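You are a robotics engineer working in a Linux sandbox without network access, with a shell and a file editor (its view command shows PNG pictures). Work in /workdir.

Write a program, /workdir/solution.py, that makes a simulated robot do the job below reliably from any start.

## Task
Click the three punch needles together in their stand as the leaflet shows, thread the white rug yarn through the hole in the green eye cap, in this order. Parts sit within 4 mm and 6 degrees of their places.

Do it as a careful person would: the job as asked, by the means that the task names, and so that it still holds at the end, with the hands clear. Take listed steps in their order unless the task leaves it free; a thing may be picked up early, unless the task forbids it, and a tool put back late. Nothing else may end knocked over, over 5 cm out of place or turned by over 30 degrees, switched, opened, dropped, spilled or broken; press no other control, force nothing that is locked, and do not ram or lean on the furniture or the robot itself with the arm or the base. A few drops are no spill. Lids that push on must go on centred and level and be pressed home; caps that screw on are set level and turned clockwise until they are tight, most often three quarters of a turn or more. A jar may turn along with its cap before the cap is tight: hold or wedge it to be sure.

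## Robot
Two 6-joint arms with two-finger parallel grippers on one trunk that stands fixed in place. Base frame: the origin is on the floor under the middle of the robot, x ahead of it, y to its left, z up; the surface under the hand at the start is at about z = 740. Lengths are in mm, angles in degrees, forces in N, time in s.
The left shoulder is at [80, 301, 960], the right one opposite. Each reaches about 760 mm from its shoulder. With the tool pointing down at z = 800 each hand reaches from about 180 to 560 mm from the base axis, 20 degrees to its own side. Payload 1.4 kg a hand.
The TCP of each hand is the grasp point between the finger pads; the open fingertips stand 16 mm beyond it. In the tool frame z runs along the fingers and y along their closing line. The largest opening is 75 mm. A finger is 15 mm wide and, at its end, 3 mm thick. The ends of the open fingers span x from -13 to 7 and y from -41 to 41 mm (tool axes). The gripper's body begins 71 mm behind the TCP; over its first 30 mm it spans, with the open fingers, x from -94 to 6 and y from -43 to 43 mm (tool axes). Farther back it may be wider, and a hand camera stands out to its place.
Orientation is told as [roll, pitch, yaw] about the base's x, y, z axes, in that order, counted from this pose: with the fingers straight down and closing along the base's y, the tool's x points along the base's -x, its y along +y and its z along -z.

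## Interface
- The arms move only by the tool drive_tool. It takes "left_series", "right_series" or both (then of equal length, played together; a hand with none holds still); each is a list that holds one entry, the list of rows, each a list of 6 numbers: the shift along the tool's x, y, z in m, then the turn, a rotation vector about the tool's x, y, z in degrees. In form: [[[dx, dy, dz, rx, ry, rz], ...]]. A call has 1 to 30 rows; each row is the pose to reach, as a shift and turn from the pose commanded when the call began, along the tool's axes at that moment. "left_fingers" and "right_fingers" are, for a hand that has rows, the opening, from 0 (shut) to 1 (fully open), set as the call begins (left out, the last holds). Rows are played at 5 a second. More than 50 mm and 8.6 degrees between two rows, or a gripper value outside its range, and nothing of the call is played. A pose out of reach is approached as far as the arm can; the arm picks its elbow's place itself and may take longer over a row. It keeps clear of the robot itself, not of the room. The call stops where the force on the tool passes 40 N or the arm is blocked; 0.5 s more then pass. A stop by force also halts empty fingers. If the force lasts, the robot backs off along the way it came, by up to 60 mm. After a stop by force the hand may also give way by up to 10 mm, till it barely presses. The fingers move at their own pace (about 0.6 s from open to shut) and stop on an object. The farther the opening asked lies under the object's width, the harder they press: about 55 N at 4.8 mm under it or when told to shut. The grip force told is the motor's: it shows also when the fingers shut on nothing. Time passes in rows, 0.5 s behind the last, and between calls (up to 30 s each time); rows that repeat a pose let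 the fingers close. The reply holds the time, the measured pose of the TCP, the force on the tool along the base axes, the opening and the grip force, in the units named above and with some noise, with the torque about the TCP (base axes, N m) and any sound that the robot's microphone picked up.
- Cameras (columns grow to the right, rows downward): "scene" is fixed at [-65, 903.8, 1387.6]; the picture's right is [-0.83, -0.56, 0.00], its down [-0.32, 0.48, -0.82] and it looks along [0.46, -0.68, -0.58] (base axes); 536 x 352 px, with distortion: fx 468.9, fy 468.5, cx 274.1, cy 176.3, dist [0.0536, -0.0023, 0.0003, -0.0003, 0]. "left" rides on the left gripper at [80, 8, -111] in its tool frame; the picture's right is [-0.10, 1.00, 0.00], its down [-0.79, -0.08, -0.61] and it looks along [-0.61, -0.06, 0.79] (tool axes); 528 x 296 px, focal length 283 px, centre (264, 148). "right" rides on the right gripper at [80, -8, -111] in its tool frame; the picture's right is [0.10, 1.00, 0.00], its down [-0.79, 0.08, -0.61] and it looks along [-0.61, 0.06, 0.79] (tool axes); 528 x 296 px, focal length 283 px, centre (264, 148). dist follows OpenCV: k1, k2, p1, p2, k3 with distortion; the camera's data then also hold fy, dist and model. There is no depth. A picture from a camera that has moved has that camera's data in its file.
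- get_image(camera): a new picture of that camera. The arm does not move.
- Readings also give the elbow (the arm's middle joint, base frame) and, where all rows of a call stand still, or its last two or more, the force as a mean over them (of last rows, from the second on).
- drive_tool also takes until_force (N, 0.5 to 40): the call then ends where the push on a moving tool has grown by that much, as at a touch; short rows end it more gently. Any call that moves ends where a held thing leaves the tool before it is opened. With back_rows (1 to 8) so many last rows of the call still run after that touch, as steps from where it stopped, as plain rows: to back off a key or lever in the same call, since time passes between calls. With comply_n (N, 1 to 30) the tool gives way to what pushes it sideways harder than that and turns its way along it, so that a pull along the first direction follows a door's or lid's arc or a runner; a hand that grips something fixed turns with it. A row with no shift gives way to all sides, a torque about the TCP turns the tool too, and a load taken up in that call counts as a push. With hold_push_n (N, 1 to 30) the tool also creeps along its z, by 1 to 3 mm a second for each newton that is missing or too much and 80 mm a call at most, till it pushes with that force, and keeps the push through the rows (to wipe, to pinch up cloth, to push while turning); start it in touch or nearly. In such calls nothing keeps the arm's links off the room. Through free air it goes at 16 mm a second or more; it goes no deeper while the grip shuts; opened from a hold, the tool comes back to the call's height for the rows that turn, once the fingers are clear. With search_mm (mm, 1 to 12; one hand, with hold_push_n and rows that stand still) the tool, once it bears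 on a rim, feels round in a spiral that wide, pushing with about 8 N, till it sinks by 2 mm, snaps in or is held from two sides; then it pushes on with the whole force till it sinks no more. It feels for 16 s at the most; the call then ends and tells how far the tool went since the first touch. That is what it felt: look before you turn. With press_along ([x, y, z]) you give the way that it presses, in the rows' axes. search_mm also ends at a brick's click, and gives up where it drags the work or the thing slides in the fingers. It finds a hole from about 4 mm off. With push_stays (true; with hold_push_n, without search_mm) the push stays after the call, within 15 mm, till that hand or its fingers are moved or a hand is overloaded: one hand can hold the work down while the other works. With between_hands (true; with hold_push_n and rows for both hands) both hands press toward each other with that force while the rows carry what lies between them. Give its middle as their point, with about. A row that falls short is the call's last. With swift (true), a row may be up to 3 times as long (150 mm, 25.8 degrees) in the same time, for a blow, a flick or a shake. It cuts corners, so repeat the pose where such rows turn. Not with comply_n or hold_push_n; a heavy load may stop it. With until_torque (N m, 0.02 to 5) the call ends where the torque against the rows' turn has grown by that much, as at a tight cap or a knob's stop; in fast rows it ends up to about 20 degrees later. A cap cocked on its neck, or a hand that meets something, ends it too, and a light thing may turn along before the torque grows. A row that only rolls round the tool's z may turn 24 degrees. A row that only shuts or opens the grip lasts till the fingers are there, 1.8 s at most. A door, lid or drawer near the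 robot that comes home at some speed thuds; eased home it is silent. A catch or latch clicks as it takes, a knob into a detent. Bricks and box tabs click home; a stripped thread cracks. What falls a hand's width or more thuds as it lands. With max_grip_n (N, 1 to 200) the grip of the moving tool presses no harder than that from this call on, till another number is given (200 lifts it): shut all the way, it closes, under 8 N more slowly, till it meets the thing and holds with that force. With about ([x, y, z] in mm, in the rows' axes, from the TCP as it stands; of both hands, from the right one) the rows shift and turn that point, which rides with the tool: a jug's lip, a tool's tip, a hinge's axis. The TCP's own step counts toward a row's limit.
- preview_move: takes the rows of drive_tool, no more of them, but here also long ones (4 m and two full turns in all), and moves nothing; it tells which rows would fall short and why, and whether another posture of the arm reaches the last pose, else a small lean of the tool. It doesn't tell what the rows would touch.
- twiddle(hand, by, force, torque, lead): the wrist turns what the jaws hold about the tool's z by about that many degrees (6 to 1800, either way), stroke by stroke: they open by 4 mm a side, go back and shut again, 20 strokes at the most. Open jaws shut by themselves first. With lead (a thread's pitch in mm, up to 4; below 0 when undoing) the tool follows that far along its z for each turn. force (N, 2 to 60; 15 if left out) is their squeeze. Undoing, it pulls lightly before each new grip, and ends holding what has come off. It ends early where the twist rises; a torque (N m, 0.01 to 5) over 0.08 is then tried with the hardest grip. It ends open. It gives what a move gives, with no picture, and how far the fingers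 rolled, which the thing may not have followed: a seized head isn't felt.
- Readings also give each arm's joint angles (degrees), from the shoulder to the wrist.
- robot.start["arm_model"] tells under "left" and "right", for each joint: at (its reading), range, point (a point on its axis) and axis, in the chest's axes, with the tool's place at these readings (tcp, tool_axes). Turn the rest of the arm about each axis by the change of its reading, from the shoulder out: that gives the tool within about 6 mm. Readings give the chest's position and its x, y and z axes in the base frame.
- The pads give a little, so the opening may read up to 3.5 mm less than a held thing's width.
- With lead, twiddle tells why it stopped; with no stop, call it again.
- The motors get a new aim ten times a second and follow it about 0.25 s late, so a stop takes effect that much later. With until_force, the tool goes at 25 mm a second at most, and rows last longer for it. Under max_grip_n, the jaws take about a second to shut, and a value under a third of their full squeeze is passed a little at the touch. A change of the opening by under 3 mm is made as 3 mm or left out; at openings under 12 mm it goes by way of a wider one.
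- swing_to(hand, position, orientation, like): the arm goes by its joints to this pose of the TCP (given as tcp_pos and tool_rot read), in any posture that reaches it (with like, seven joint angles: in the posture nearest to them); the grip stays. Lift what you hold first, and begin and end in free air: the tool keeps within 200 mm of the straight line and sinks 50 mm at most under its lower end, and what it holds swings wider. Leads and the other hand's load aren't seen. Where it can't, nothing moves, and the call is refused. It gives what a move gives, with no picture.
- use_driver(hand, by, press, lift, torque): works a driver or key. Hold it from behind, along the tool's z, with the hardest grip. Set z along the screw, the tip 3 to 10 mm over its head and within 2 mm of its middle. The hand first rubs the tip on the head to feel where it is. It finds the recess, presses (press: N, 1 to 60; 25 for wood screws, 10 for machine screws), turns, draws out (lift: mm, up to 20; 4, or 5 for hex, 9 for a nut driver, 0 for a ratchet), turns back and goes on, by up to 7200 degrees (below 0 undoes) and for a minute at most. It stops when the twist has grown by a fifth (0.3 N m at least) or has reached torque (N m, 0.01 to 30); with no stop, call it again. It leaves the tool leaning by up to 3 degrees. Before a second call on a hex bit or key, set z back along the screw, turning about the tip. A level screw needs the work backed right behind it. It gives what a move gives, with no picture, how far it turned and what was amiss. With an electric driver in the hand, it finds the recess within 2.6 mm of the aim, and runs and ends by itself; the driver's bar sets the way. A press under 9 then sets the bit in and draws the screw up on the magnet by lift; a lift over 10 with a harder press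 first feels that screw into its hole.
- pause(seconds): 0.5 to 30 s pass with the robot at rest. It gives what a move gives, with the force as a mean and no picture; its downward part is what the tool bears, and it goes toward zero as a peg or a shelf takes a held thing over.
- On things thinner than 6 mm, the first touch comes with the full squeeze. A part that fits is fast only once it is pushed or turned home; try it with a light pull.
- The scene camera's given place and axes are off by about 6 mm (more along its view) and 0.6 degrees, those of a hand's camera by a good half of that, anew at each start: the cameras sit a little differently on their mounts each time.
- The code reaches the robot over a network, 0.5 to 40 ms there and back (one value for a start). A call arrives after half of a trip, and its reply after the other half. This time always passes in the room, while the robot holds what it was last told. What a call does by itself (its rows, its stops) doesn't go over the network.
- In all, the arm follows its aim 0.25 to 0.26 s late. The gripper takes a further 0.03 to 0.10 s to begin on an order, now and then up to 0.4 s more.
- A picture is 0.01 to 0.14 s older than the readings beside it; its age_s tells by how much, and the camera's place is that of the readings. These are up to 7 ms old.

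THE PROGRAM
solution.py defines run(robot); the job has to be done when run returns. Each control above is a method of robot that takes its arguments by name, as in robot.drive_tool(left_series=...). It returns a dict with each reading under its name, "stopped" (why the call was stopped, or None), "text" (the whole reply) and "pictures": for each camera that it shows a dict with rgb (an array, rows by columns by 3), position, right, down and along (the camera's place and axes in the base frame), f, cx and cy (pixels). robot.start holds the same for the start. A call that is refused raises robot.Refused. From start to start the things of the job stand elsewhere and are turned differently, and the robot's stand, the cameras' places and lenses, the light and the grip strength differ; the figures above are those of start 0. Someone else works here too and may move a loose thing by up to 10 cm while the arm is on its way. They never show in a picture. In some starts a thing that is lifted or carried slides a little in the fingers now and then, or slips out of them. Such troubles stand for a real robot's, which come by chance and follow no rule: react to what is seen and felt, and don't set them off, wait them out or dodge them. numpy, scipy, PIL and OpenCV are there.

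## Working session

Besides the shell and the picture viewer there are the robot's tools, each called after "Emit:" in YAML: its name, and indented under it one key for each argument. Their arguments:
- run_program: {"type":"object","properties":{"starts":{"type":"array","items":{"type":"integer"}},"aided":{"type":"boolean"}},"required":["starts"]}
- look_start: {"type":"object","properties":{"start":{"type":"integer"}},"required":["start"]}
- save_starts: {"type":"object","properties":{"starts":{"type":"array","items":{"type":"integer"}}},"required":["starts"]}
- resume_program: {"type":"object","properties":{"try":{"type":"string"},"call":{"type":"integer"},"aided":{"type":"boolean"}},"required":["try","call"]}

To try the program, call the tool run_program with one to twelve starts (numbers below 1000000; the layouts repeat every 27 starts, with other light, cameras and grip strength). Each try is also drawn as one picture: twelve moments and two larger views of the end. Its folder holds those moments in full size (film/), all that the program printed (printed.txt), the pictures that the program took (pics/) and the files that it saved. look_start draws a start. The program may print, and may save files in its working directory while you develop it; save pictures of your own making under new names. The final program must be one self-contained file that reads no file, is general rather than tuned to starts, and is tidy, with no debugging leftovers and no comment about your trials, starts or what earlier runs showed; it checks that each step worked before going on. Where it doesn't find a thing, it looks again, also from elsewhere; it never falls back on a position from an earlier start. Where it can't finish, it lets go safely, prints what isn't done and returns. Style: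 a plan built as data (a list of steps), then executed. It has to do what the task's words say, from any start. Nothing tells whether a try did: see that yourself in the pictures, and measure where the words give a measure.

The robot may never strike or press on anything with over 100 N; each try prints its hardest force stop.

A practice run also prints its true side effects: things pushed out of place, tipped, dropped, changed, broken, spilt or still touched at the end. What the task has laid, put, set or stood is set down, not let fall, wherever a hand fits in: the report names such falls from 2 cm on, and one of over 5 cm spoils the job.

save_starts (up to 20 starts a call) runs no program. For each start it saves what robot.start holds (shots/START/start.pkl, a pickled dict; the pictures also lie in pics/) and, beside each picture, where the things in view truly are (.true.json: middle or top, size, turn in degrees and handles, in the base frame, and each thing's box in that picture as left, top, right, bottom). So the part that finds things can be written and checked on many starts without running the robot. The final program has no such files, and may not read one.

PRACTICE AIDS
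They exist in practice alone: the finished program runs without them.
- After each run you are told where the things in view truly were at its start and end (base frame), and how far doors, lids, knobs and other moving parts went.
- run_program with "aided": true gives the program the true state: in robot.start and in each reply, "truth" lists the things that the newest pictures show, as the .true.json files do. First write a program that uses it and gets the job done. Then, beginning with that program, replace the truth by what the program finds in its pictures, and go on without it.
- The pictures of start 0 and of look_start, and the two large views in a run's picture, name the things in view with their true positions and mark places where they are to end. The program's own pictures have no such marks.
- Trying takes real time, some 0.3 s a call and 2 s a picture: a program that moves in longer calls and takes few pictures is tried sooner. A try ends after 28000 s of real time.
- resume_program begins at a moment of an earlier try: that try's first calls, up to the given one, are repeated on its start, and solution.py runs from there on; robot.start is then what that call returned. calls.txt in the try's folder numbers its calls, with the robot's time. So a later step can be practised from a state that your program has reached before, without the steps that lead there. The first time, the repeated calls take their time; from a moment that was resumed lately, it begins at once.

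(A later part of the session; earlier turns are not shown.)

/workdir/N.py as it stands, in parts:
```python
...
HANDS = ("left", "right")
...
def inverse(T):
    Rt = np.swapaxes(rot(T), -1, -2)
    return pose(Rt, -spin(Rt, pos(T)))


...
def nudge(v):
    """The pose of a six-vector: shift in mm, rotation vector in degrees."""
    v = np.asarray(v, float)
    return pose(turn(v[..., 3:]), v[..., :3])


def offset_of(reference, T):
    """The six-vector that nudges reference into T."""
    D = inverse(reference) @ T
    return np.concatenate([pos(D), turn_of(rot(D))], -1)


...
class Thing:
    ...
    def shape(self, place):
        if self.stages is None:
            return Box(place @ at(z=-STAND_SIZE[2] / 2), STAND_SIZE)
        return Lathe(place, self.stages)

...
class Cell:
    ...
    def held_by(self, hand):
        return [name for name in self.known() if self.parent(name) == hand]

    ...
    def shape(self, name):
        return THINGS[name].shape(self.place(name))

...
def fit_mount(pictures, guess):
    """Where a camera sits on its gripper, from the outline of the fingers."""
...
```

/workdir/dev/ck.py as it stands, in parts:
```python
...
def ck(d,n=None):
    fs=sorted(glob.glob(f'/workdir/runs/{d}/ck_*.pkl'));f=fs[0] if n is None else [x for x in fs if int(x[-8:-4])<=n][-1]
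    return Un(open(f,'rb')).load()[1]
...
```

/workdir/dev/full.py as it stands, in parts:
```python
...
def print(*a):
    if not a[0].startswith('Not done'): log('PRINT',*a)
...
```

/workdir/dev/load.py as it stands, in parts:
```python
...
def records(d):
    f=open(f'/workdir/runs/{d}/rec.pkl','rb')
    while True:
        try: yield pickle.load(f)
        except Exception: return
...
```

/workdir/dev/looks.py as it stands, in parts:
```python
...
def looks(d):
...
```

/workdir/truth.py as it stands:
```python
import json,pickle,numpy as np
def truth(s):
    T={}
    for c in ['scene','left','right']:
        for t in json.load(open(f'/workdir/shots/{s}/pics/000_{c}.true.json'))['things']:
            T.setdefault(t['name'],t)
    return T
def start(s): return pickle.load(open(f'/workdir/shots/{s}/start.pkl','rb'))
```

```bash
cd /workdir/runs && grep -v "checkpoint\|>locate\|>note\|  look \|fingers" 033_start9/log.txt | cut -c1-170 | awk '/>take_yarn/{f=1} f' | head -72; ls 033_start9/y*
```

```text
>take_yarn [call 859]
   feed left 0.85 ('out', 66)
   feed right 0.96 ('out', 71)
  >find_yarn [call 859]
   yarn end [ 431. -239.  742.] dir -109 len 678
  >pinch_yarn right [call 862]
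     trace 47 50mm [[-0.0, -0.8, 0.7], [23.0, -1.5, -2.5], [46.0, 0.0, -13.5]]
>feed_yarn [call 885]
   trace 47 49mm [[0.0, -1.3, 0.1], [23.0, -2.0, -6.0], [46.0, 0.0, -14.0]]
   feed right 0.61 ('in', 86)
   trace 1 0mm [[0.0, 0.0, 0.0], [0.0, 0.0, 0.0], [0.0, 0.0, 0.0]]
>recover [call 895]
  >lay_yarn [call 897]
     feed left 0.82 ('out', 64)
     feed right 0.94 ('out', 63)
>take_yarn [call 902]
   feed left 0.84 ('out', 59)
   feed right 0.89 ('out', 86)
  >find_yarn [call 902]
   yarn end [ 439. -241.  742.] dir -97 len 549
  >pinch_yarn right [call 919]
     trace 33 41mm [[0.0, 0.9, 1.4], [16.0, 2.6, -3.5], [32.0, -2.5, -13.8]]
>feed_yarn [call 943]
   trace 33 41mm [[0.0, 0.9, 1.4], [16.0, 2.6, -3.5], [32.0, -2.5, -13.8]]
   feed right 0.56 ('out', 78)
   trace 28 30mm [[0.0, 0.2, -0.2], [14.0, 2.0, -6.5], [27.0, 5.5, -6.5]]
  >beyond_eye [call 959]
     trace 31 32mm [[0.0, -0.0, -0.7], [15.0, -0.5, -2.0], [30.0, 2.5, 3.8]]
   beyond 32
>draw_yarn [call 964]
  TROUBLE something is in the way of the left hand
PRINT Could not draw the yarn through the green eye: something is in the way of the left hand
>recover [call 971]
  >lay_yarn [call 974]
     feed left 0.79 ('out', 60)
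     feed right 0.96 ('out', 63)
>take_yarn [call 979]
   feed left 0.89 ('out', 64)
   feed right 0.97 ('out', 68)
  >find_yarn [call 979]
   yarn end [ 334. -165.  742.] dir -176 len 263
  >pinch_yarn right [call 997]
     trace 1 0mm [[0.0, 0.0, 0.0], [0.0, 0.0, 0.0], [0.0, 0.0, 0.0]]
  >lay_yarn [call 1024]
     feed left 0.84 ('out', 61)
     feed right 0.97 ('out', 72)
  >find_yarn [call 1028]
   yarn end [ 322. -142.  742.] dir 165 len 433
  >pinch_yarn right [call 1043]
     trace 1 0mm [[0.0, 0.0, 0.0], [0.0, 0.0, 0.0], [0.0, 0.0, 0.0]]
  >lay_yarn [call 1069]
     feed left 0.75 ('out', 63)
     feed right 0.96 ('out', 69)
  >find_yarn [call 1073]
   yarn end [ 327. -140.  742.] dir -135 len 508
  >pinch_yarn right [call 1117]
     trace 33 41mm [[0.0, 1.5, 0.9], [16.0, 6.8, -3.5], [32.0, 3.0, -14.0]]
>feed_yarn [call 1141]
   trace 33 41mm [[0.0, 1.5, 0.9], [16.0, 6.8, -3.5], [32.0, 3.0, -14.0]]
   feed right 0.66 ('out', 44)
   trace 1 0mm [[0.0, 0.0, 0.0], [0.0, 0.0, 0.0], [0.0, 0.0, 0.0]]
>recover [call 1151]
  >lay_yarn [call 1153]
     feed left 0.74 ('out', 66)
     feed right 0.92 ('out', 80)
>take_yarn [call 1159]
   feed left 0.84 ('out', 64)
   feed right 0.81 ('out', 90)
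  >find_yarn [call 1159]
   yarn end [ 419. -334.  742.] dir -103 len 330
  >pinch_yarn right [call 1234]
    TROUBLE the end of the yarn is not where it was
033_start9/y217_trace.png
033_start9/y218_trace.png
033_start9/y222_trace.png
033_start9/y230_trace.png
033_start9/y231_trace.png
033_start9/y235_trace.png
033_start9/y237_trace.png
033_start9/y247_trace.png
033_start9/y256_trace.png
033_start9/y277_trace.png
033_start9/y278_trace.png
033_start9/y282_trace.png
033_start9/y323_trace.png
```

```bash
cd /workdir && cat src/pb*.py
```

```text
# ---------------------------------------------------------------- finding the yarn

YARN_LEVEL = TABLE + 1.5


def strands(picture, width):
    """From 0 to 1, where a picture shows a white line on something darker, about so many pixels wide."""
    blue = cv2.GaussianBlur(picture.rgb[..., 2], (0, 0), 0.25 * width)
    size = 2 * round(width) + 3
    ground = cv2.morphologyEx(blue, cv2.MORPH_OPEN, cv2.getStructuringElement(cv2.MORPH_ELLIPSE, (size, size)))
    return np.clip(2.5 * (blue - ground) / (ground + 25) - 0.15, 0, 1) * paleness(picture) ** 0.5


def follow_strand(value, start, direction, step, most=1000.0):
    """Points along a line on the table, as far as value(points) shows it."""
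    path, turns = [start], np.arange(-44.0, 45, 4)
    while len(path) * step < most:
        ways = heading(direction + turns)
        values = value(path[-1] + ways[:, None] * step * np.array([0.7, 1.2, 1.8, 2.5])[:, None])
        k = np.argmax(values.mean(-1) * (1 - (turns / 90) ** 2))
        if values[k].max() < 0.22:
            break
        path.append(path[-1] + step * ways[k])
        direction += turns[k]
    path = np.array(path)
    return path[:1 + max([0, *np.flatnonzero(value(path) > 0.22)])]


def strand_through(value, seed, step):
    """The whole line that passes through a point."""
    directions = np.arange(0.0, 180, 10)
    probes = seed + heading(directions)[:, None] * step * np.linspace(-3, 3, 9)[:, None]
    direction = directions[value(probes).mean(-1).argmax()]
    return np.vstack([follow_strand(value, seed, direction + 180, step)[:0:-1], follow_strand(value, seed, direction, step)])


def spot_yarn(pictures, shapes):
    """The yarn on the table as a line of points that begins at its free end, or None."""
    total = weights = 0
    for picture in pictures:
        line, weight = in_plan(picture, strands(picture, 2.5), YARN_LEVEL, shapes)
        total, weights = total + weight**2 * line, weights + weight**2
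    wood = pale_plan(pictures, TABLE) < -0.2
    plan = (total / (weights + 0.002) * (ndimage.uniform_filter(1.0 * wood, 9) > 0.3)).astype(np.float32)
    plan = np.pad(plan[1:-1, 1:-1], 1)

    def value(points):
        return lookup(plan, (points[..., :2] - PLAN_CORNER) / PLAN_STEP)

    fresh, ends = cv2.GaussianBlur(plan, (0, 0), 1.0), []
    while fresh.max() > 0.2:
        seed = plan_points(YARN_LEVEL).reshape(-1, 3)[fresh.argmax()]
        line = strand_through(value, seed, 4.0)
        for cell in np.round((line[:, :2] - PLAN_CORNER) / PLAN_STEP).astype(int):
            cv2.circle(fresh, tuple(map(int, cell)), 3, 0, -1)
        for way in (line, line[::-1]) if len(line) > 20 else ():
            ahead = way[0] + heading(bearing(way[0] - way[3]) + np.arange(-60, 61, 15)) * np.array([[[10]], [[20]], [[30]]])
            clear = lookup(wood.astype(np.float32), (ahead[..., :2] - PLAN_CORNER) / PLAN_STEP).mean()
            ends.append((clear**2 * value(way).sum(), way))
    return max(ends, key=lambda end: end[0])[1] if ends else None


def point_along(line, distance):
    lengths = np.concatenate([[0], np.cumsum(norm(np.diff(line, axis=0)))])
    return np.stack([np.interp(distance, lengths, column) for column in line.T], -1)


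def length_of(line):
    return norm(np.diff(line, axis=0)).sum()


def retrace(picture, line):
    """A line on the table as a close picture of its beginning shows it, or None."""
    image = strands(picture, 3 * picture.f[0] / norm(picture.local(line[0])))

    def value(points):
        return lookup(image, picture.project(points)) * picture.shows(points)

    near, far = point_along(line, [15, 40])
    shifts = np.array(list(itertools.product(range(-12, 13), range(-12, 13), [0])))
    fits = value(point_along(line, np.arange(15, 41, 2.5)) + shifts[:, None]).mean(-1) / (1 + norm(shifts) / 40)
    seed = point_along(line, 27) + shifts[fits.argmax()]
    found = strand_through(value, seed, 1.5)
    if length_of(found) < 35:
        return None
    k = norm(found - seed).argmin()
    found = found if np.gradient(found, axis=0)[k] @ (far - near) > 0 else found[::-1]
    return np.vstack([found, line[norm(line - found[-1]).argmin() + 2:]]) if norm(line - found[-1]).min() < 8 else found


def find_yarn(cell):
    """Trace the yarn from close above until its end stays where it was seen before."""
    near = None if cell.yarn is None else cell.yarn[0]
    guesses = (spot_yarn(pictures, [cell.shape("stand")]) for pictures in searches(cell, near))
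    for line in itertools.chain([cell.yarn], guesses):
        for _ in range(4):
            if line is None:
                break
            end, picture = line[0], cell.view(point_along(line, 15), (0, 25))
            line = retrace(picture, line)
            if line is not None and norm(line[0] - end) < 15 and picture.shows(line[0], 15):
                cell.yarn = line
                return
    raise Trouble("the end of the yarn is not to be found")


def yarn_likeness(pictures, points):
    """From 0 to 1, how well the pictures agree on yarn at points in space; before a pale ground they cannot tell."""
    value = 1
    for picture in pictures:
        width = 3 * picture.f[0] / norm(picture.local(points.reshape(-1, 3).mean(0)))
        blind = cv2.blur(paleness(picture) * np.clip((picture.rgb.min(-1) - 60) / 100, 0, 1), (5 * round(width) + 1,) * 2)
        image = np.maximum(cv2.GaussianBlur(strands(picture, width), (0, 0), 0.25 * width), np.clip(blind - 0.4, 0, 0.25))
        value = value * np.where(picture.shows(points), lookup(image, picture.project(points)), 0.25) ** (1 / len(pictures))
    return value


def grid(lengths, reach):
    across = np.arange(-reach, reach + 0.1, 0.5)
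    return np.stack(np.meshgrid(lengths, across, across, indexing="ij"), -1)


def trace_end(pictures, root, reach=14.0):
    """The yarn in space, a point for each millimetre along the x of root, from near its origin to the tip."""
    local = grid(np.arange(55.0), reach)
    value = yarn_likeness(pictures, carry(root, local))
    bends = -0.03 * np.sum(np.square(np.mgrid[-3:4, -3:4]), 0)
    totals = [-0.15 * np.sum(local[0] ** 2, -1)]
    for layer in value[1:]:
        totals.append(ndimage.grey_dilation(totals[-1], structure=bends, mode="constant", cval=-99) + layer - 0.35)
    cells = [np.unravel_index(np.argmax(totals), value.shape)]
    while cells[0][0] > 0:
        x, y, z = cells[0]
        dy, dz = np.unravel_index(np.argmax(np.pad(totals[x - 1], 3, constant_values=-99)[y:y + 7, z:z + 7] + bends), (7, 7))
        cells.insert(0, (x - 1, y + dy - 3, z + dz - 3))
    line = local[tuple(np.transpose(cells))]
    line[:, 1:] = ndimage.gaussian_filter1d(line[:, 1:], 1.0, axis=0, mode="nearest")
    return carry(root, line)


def watch(cell, target, way, hands):
    """Two pictures of a spot, square to a direction and to each other, with nothing pale behind it."""
    pale = cell.furniture.get("leaflet", []) + cell.furniture.get("skein", [])

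    def plain(sights):
        behind = target + sights[:, None] * np.arange(0.0, 330, 10)[:, None]
        return np.clip(clearance(behind, 0, pale, 25).min(-1) / 25, 0.1, 1) * (1 - (sights @ way) ** 2) ** 2

    first = cell.view(target, (0, 62), hands, plain)
    normal = unit(np.cross(target - pos(first.place), way))
    return [first, cell.view(target, (0, 62), (first.camera,), lambda sights: plain(sights) * np.minimum(np.abs(sights @ normal), 0.85) ** 2)]
```

```bash
cd /workdir/runs/033_start9 && export OMP_NUM_THREADS=1 && python3 - <<'E'
import cv2,numpy as np,glob
a=np.hstack([cv2.resize(cv2.imread(f'y{k}_trace.png'),None,fx=.7,fy=.7,interpolation=cv2.INTER_AREA) for k in (217,222,235,237,247,256,282)])
fs=[glob.glob(f'o{k}_*')[0] for k in (221,222,238,239,246,247)]
b=[cv2.resize(cv2.imread(f),(441,247),interpolation=cv2.INTER_AREA) for f in fs]
cv2.imwrite('/workdir/v/m.png',np.vstack([a[:,:1323],np.hstack(b[:3]),np.hstack(b[3:])]))
E
```

```text
(no output)
```

View /workdir/v/m.png

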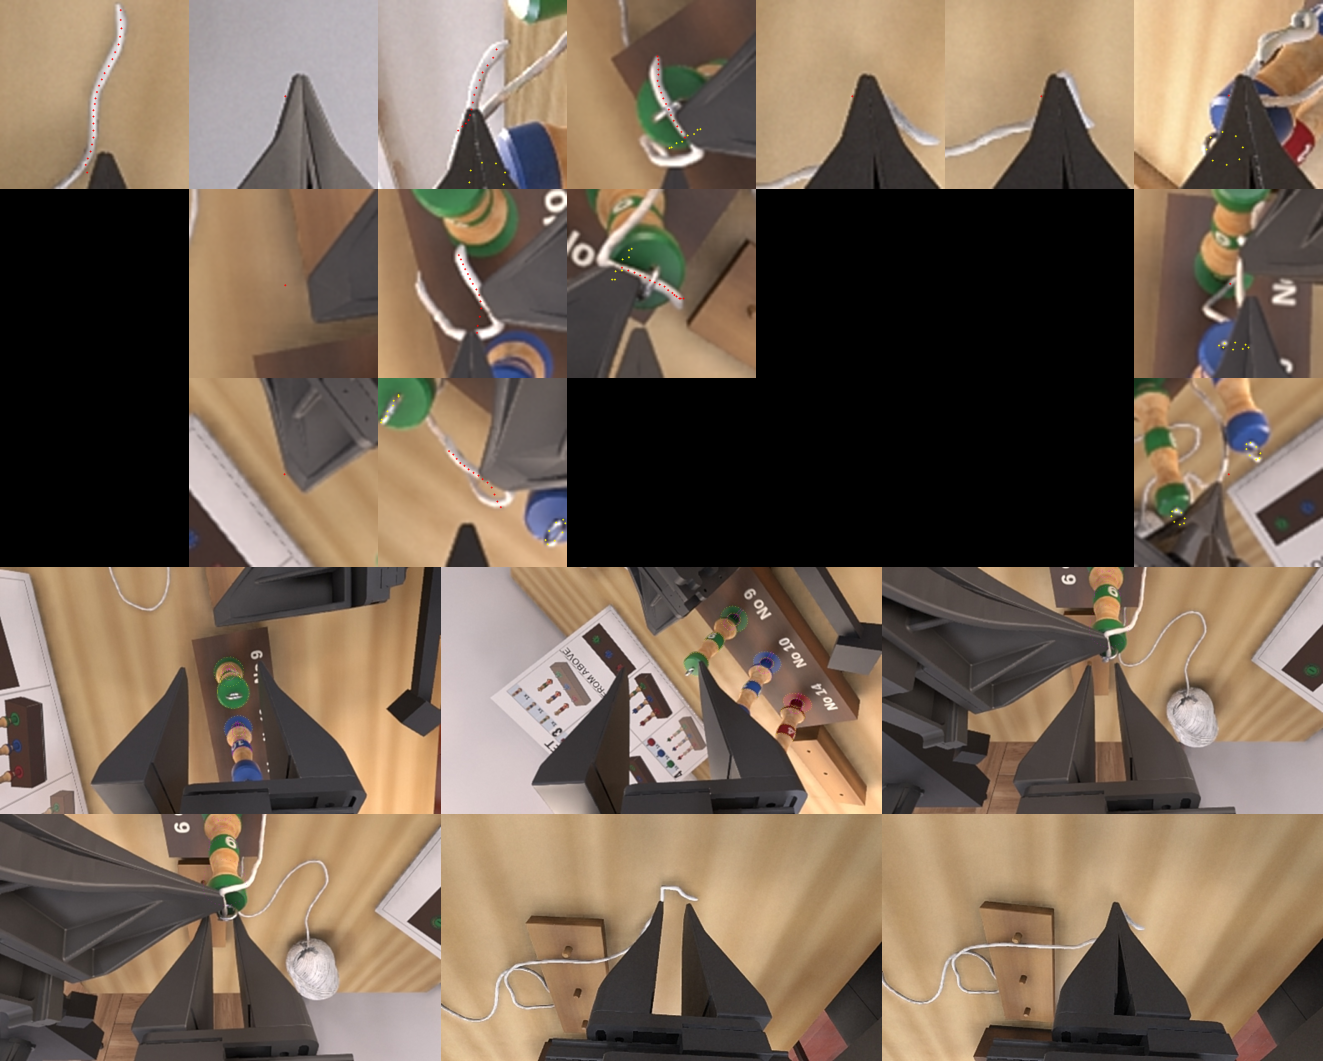

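```bash
cd /workdir/dev && export OMP_NUM_THREADS=1 OPENBLAS_NUM_THREADS=1 && cat > calls.py <<'E'
from load import *
d,hand,a,b=sys.argv[1],sys.argv[2],int(sys.argv[3]),int(sys.argv[4])
for i,(n,kw,r) in enumerate(records(d)):
    if a<=i<=b and n=='drive_tool' and hand+'_series' in kw: print(i,np.shape(kw[hand+'_series'])[1],r[hand+'_tcp_pos'],r[hand+'_tool_rot'],r.get(hand+'_mean force') or r[hand+'_ft_force'],r[hand+'_finger_gap'],np.delete(r[hand+'_joint angles'],2).round().astype(int),r.get('heard') or '')
E
python3 calls.py 033_start9 right 870 885; echo;  python3 calls.py 033_start9 right 931 942;echo; python3 calls.py 033_start9 left 966 971
```

```text
870 3 [434.8, -219.4, 761.6] [3.2, -0.8, 90.2] [-0.4, 0.7, 0.8] 14.0 [ 18  44  96  43  88 -73] 
871 3 [434.8, -219.4, 761.6] [3.2, -0.8, 90.2] [-0.97, 0.03, 0.88] 14.0 [ 18  44  96  43  88 -73] 
872 3 [435.9, -218.9, 761.5] [2.8, -1.0, 89.5] [-0.5, 1.0, -0.5] 14.0 [ 18  44  96  42  88 -72] 
873 3 [435.9, -218.7, 761.2] [2.8, -0.9, 89.6] [-0.43, 0.12, 0.56] 14.0 [ 18  44  96  42  88 -72] 
874 3 [437.3, -218.5, 759.4] [2.5, -1.1, 90.7] [1.4, 0.4, 0.3] 14.0 [ 18  44  96  42  88 -73] 
875 3 [437.2, -218.5, 759.3] [2.6, -1.1, 90.7] [0.61, 0.45, 1.1] 14.0 [ 18  44  96  42  88 -73] 
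876 3 [434.2, -219.7, 754.9] [3.2, -0.9, 89.9] [1.1, 0.3, 0.5] 14.0 [ 18  44  97  42  88 -72] 
877 3 [434.0, -219.5, 754.7] [3.2, -0.8, 90.0] [-1.17, 0.08, 0.93] 14.0 [ 18  44  97  42  88 -72] 
878 3 [438.5, -218.0, 756.2] [2.6, -1.0, 89.7] [1.2, 0.0, 0.4] 14.0 [ 18  45  96  42  88 -72] 
879 3 [438.2, -217.5, 756.0] [2.6, -1.0, 89.8] [-0.7, -0.32, 0.39] 14.0 [ 18  45  96  42  88 -72] 
880 3 [436.7, -217.1, 755.0] [3.0, -1.4, 90.6] [2.3, 1.1, -0.2] 14.0 [ 18  45  96  42  88 -73] 
881 3 [436.6, -217.5, 754.8] [3.0, -1.4, 90.5] [0.8, 0.43, 0.83] 14.0 [ 18  45  96  42  88 -73] 
882 1 [436.5, -217.6, 754.9] [3.1, -1.4, 90.5] [-0.92, -0.08, 2.4] 0.0 [ 18  45  96  42  88 -73] 
883 2 [436.4, -217.6, 754.9] [3.1, -1.4, 90.5] [-0.87, 0.17, 2.74] 0.0 [ 18  45  96  42  88 -73] 
884 7 [437.9, -217.8, 805.3] [2.9, -1.4, 90.5] [-0.6, 0.1, -2.3] 0.0 [ 18  39  93  50  88 -73] 

931 3 [437.7, -217.8, 761.5] [2.4, -1.1, 96.2] [-1.72, -0.66, 1.21] 14.0 [ 18  43  97  42  88 -78] 
932 3 [438.0, -215.4, 758.5] [2.5, -1.8, 96.7] [-2.1, -1.4, 1.4] 14.0 [ 18  43  97  41  88 -79] 
933 3 [437.3, -215.8, 757.0] [2.7, -1.8, 96.8] [-3.25, -1.12, 1.25] 14.0 [ 18  44  97  41  88 -79] 
934 3 [436.9, -216.5, 756.8] [2.7, -1.4, 95.3] [-0.9, -0.2, 0.0] 14.0 [ 18  44  97  41  88 -77] 
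935 3 [436.8, -216.5, 756.7] [2.8, -1.4, 95.3] [-1.27, -0.57, 0.58] 14.0 [ 18  44  97  41  88 -77] 
936 3 [436.0, -216.8, 756.8] [3.1, -1.4, 96.2] [-1.3, 0.6, 0.3] 14.0 [ 18  44  97  42  88 -78] 
937 3 [436.1, -217.0, 756.8] [3.1, -1.4, 96.2] [-1.57, -0.41, 0.06] 14.0 [ 18  44  97  42  88 -78] 
938 3 [435.0, -218.7, 753.7] [3.7, -1.3, 97.4] [1.4, -0.4, 0.2] 14.0 [ 18  44  97  42  88 -80] 
939 3 [434.7, -217.8, 753.6] [3.8, -1.3, 97.7] [-1.37, -0.59, 0.68] 14.0 [ 18  44  97  42  88 -80] 
940 1 [435.0, -217.8, 753.6] [3.7, -1.3, 97.8] [0.15, 0.51, 1.84] 0.0 [ 18  44  97  42  88 -80] 
941 2 [435.0, -217.8, 753.6] [3.7, -1.3, 97.8] [-0.53, -0.2, 1.48] 0.0 [ 18  44  97  42  88 -80] 
942 7 [435.5, -217.8, 803.2] [3.6, -1.4, 97.8] [0.7, 0.2, -1.3] 0.0 [ 18  38  94  50  88 -80] 

966 16 [445.7, 85.7, 928.1] [-2.7, -12.3, -83.9] [-4.7, 1.3, -0.8] 14.0 [ 29  41  59  75  78 -54] 
968 6 [445.9, 77.4, 910.3] [-2.5, -12.6, -84.3] [3.0, -0.3, 6.2] 14.0 [ 30  42  62  71  78 -54] 
970 6 [449.0, 76.4, 909.1] [-1.1, -12.6, -84.2] [2.1, -0.5, 6.8] 14.0 [ 30  41  63  69  79 -53] 
971 1 [449.9, 75.4, 908.2] [-0.2, -13.3, -84.4] [4.1, -0.9, 12.1] 14.0 [ 30  40  65  67  79 -53] 
```

```bash
cd /workdir/dev && export OMP_NUM_THREADS=1 OPENBLAS_NUM_THREADS=1 && cat > t_mount.py <<'E'
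from ck import *
for d in sys.argv[1:]:
    c=ck(d);pics={h:[] for h in HANDS}
    for k,n,cell,p,T in looks(d):
        if (p.gap<1 or p.gap>30) and not cell.held_by(p.camera) and k%2: pics[p.camera].append(p)
    for h in HANDS:
        ps=pics[h][:60];M=fit_mount(ps,c.belief.mounts[h]) if ps else c.belief.mounts[h]
        print(d,h[0],'survey',offset_of(inverse(c.told_mounts[h]),inverse(c.belief.mounts[h])).round(1),'later',len(ps),offset_of(inverse(c.told_mounts[h]),inverse(M)).round(1))
E
python3 t_mount.py 033_start9 033_start1 033_start4 033_start7 033_start18 031_start0; python3 - <<'E'
from ck import *
for k,n,cell,p,T in looks('033_start9'):
    if k in (1,22,23,100,164,216,217): print(k,[ (e,cell.belief.mean[cell.belief.slots['right',e]].round(1).tolist()) for e in ('base','zero','flange','stretch')])
E
```

```text
033_start9 l survey [ 0.2  0.1 -3.  -0.2 -0.3  0.2] later 60 [ 0.9  0.2 -4.2 -0.2 -0.5  0.3]
033_start9 r survey [-6.8  5.3  8.3 -0.5  0.   0.5] later 49 [ 5.2  7.4  0.3 -0.4  0.5  0.2]
033_start1 l survey [ 0.8 -3.  -1.9  0.2  0.1  0.3] later 19 [ 1.1 -3.  -2.3  0.3  0.   0.4]
033_start1 r survey [ 1.6  1.4 -3.3  0.1 -0.2 -0.1] later 8 [ 1.6  1.4 -3.2  0.1 -0.2 -0.1]
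033_start4 l survey [ 4.2  2.1 -9.   0.4  0.3 -0.1] later 39 [ 4.5  2.1 -9.7  0.5  0.1 -0.1]
033_start4 r survey [-1.1 -2.1  1.5  0.1  0.1 -0.2] later 16 [-1.  -2.1  1.2  0.1  0.1 -0.2]
033_start7 l survey [ 2.8  4.8 -1.6  0.1  0.2 -0.4] later 27 [ 3.9  4.9 -3.5  0.  -0.1 -0.4]
033_start7 r survey [ 2.   0.2  3.5 -0.3  0.4 -0. ] later 7 [ 2.1  0.2  3.4 -0.3  0.4  0. ]
033_start18 l survey [-1.9  1.4  4.9  0.1 -0.2  0.1] later 58 [-0.5  1.5  2.6  0.2 -0.5  0.2]
033_start18 r survey [ 4.6  2.2 -0.2 -0.2  0.1  0.1] later 25 [ 4.6  2.2 -0.2 -0.2  0.1  0.1]
031_start0 l survey [ 1.5  2.9 -0.3 -0.1  0.2 -0.1] later 40 [ 2.2  2.9 -1.5 -0.1 -0.   0. ]
031_start0 r survey [ 2.  -0.7 -1.  -0.2  0.2 -0.2] later 21 [ 2.  -0.7 -1.2 -0.2  0.2 -0.2]
1 [('base', [0.0, 0.0, -3.0, 0.0, -0.9, 0.0]), ('zero', [0.0, 0.0, 0.0, 0.0, 0.0, 0.0]), ('flange', [0.0, 0.0, 0.0, 0.0, 0.0, 0.0]), ('stretch', [-2.0, 0.0, 0.0, 0.0, 0.0, 0.0])]
22 [('base', [0.0, 0.0, -3.0, 0.0, -0.9, 0.0]), ('zero', [0.0, 0.0, 0.0, 0.0, 0.0, 0.0]), ('flange', [0.0, 0.0, 0.0, 0.0, 0.0, 0.0]), ('stretch', [-2.0, 0.0, 0.0, 0.0, 0.0, 0.0])]
23 [('base', [1.0, -0.5, -8.8, 0.4, -0.9, 0.2]), ('zero', [0.3, 0.4, -0.5, -1.7, 1.7, 3.8]), ('flange', [-7.9, -1.5, 1.5, -0.1, -0.4, 0.2]), ('stretch', [-0.8, -0.0, -0.6, 0.0, -0.1, 0.0])]
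100 [('base', [2.3, -1.1, -5.1, 0.1, -0.8, 0.3]), ('zero', [0.4, -0.1, 0.0, -2.0, 1.6, 3.8]), ('flange', [-10.0, -2.3, 3.9, -0.1, -0.4, 0.2]), ('stretch', [-1.0, 0.0, -1.4, 0.0, -0.1, 0.0])]
164 [('base', [0.4, -1.8, -0.2, 0.1, -0.5, 0.3]), ('zero', [0.5, -0.3, 0.2, -2.5, 1.7, 3.8]), ('flange', [-10.9, -1.9, 6.8, -0.1, -0.3, 0.2]), ('stretch', [-3.3, -0.0, -0.5, -0.0, 0.0, 0.0])]
216 [('base', [-0.1, -1.4, -1.0, 0.0, -0.5, 0.3]), ('zero', [0.4, -0.6, 0.3, -2.4, 1.7, 3.7]), ('flange', [-11.0, -2.0, 6.9, -0.2, -0.3, 0.2]), ('stretch', [-3.2, -0.0, -0.3, -0.0, -0.1, 0.0])]
217 [('base', [-0.1, -1.4, -1.0, 0.0, -0.5, 0.3]), ('zero', [0.4, -0.6, 0.3, -2.4, 1.7, 3.7]), ('flange', [-11.0, -2.0, 6.9, -0.2, -0.3, 0.2]), ('stretch', [-3.2, -0.0, -0.3, -0.0, -0.1, 0.0])]
```

```bash
cd /workdir/dev && export OMP_NUM_THREADS=1 OPENBLAS_NUM_THREADS=1 && cat > t_mount2.py <<'E'
from ck import *
for d in sys.argv[1:]:
    c=ck(d,9999);pics={h:[] for h in HANDS}
    for k,n,cell,p,T in looks(d):
        if (p.gap<1 or p.gap>30) and not cell.held_by(p.camera) and k%2: pics[p.camera].append(p)
    for h in HANDS:
        B=c.belief;sl=B.slots[h,'flange'];F=nudge(B.mean[sl]);K=F@B.mounts[h]
        ps=pics[h][:60];M=fit_mount(ps,K);o=lambda M:offset_of(inverse(c.told_mounts[h]),inverse(M)).round(1)[:3]
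        print(d,h[0],'survey',o(B.mounts[h]),'later',len(ps),o(M),'kin',o(K),'flange',B.mean[sl].round(1),'sd',np.sqrt(np.diag(B.cov)[sl]).round(1)[:3])
E
python3 t_mount2.py 033_start9 033_start1 033_start4 033_start7 033_start18 031_start0 031_start18
```

```text
033_start9 l survey [ 0.2  0.1 -3. ] later 60 [ 0.9  0.2 -4.2] kin [-0.4  0.5 -2.6] flange [ 0.7 -0.4 -0.3  0.1  0.  -0. ] sd [0.1 0.2 0.2]
033_start9 r survey [-6.8  5.3  8.3] later 49 [5.3 7.4 0.1] kin [4.5 7.4 0.9] flange [-11.4  -2.    7.3  -0.2  -0.3   0.2] sd [0.1 0.2 0.3]
033_start1 l survey [ 0.8 -3.  -1.9] later 19 [ 1.1 -3.  -2.3] kin [-0.3 -3.2 -1.6] flange [ 1.1  0.2 -0.3  0.  -0.   0. ] sd [0.1 0.2 0.3]
033_start1 r survey [ 1.6  1.4 -3.3] later 8 [ 1.6  1.4 -3.2] kin [ 0.9  1.  -3.7] flange [ 0.7  0.4  0.4 -0.1 -0.1 -0.1] sd [0.5 0.5 0.7]
033_start4 l survey [ 4.2  2.1 -9. ] later 39 [ 4.5  2.1 -9.7] kin [ 3.7  1.8 -8.7] flange [ 0.4  0.4 -0.4  0.1  0.2  0. ] sd [0.1 0.2 0.2]
033_start4 r survey [-1.1 -2.1  1.5] later 16 [-1.  -2.1  1.2] kin [-0.8 -1.8  2.2] flange [-0.3 -0.3 -0.7  0.   0.2 -0.1] sd [0.2 0.3 0.3]
033_start7 l survey [ 2.8  4.8 -1.6] later 27 [ 3.9  4.9 -3.5] kin [ 1.7  4.7 -0.9] flange [ 1.1  0.2 -0.7  0.1  0.1 -0. ] sd [0.1 0.2 0.2]
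033_start7 r survey [2.  0.2 3.5] later 7 [2.1 0.2 3.4] kin [1.2 0.2 3.8] flange [ 0.8  0.1 -0.3  0.   0.2 -0. ] sd [0.2 0.3 0.5]
033_start18 l survey [-1.9  1.4  4.9] later 58 [-0.5  1.5  2.6] kin [-2.3  1.2  5.4] flange [ 0.5  0.2 -0.5 -0.   0.3  0. ] sd [0.1 0.2 0.2]
033_start18 r survey [ 4.6  2.2 -0.2] later 25 [ 4.6  2.1 -0.1] kin [3.2 2.1 0.5] flange [ 1.4  0.1 -0.6 -0.2  0.1  0. ] sd [0.2 0.3 0.3]
031_start0 l survey [ 1.5  2.9 -0.3] later 40 [ 2.2  2.9 -1.6] kin [0.5 2.3 0.5] flange [ 1.   0.6 -0.7 -0.   0.2 -0. ] sd [0.1 0.2 0.2]
031_start0 r survey [ 2.  -0.7 -1. ] later 21 [ 2.  -0.7 -1.2] kin [ 1.9 -1.1 -0.5] flange [ 0.1  0.3 -0.5 -0.2  0.2 -0. ] sd [0.1 0.3 0.3]
031_start18 l survey [-1.9  1.4  4.9] later 36 [-0.9  1.5  3.3] kin [-2.4  1.3  5. ] flange [ 0.6  0.1 -0.1 -0.   0.3 -0. ] sd [0.1 0.2 0.2]
031_start18 r survey [ 4.7  2.2 -0.2] later 14 [ 4.6  2.3 -0.2] kin [4.2 2.8 2. ] flange [ 0.4 -0.6 -2.2 -0.2  0.1  0.1] sd [0.2 0.3 0.5]
```

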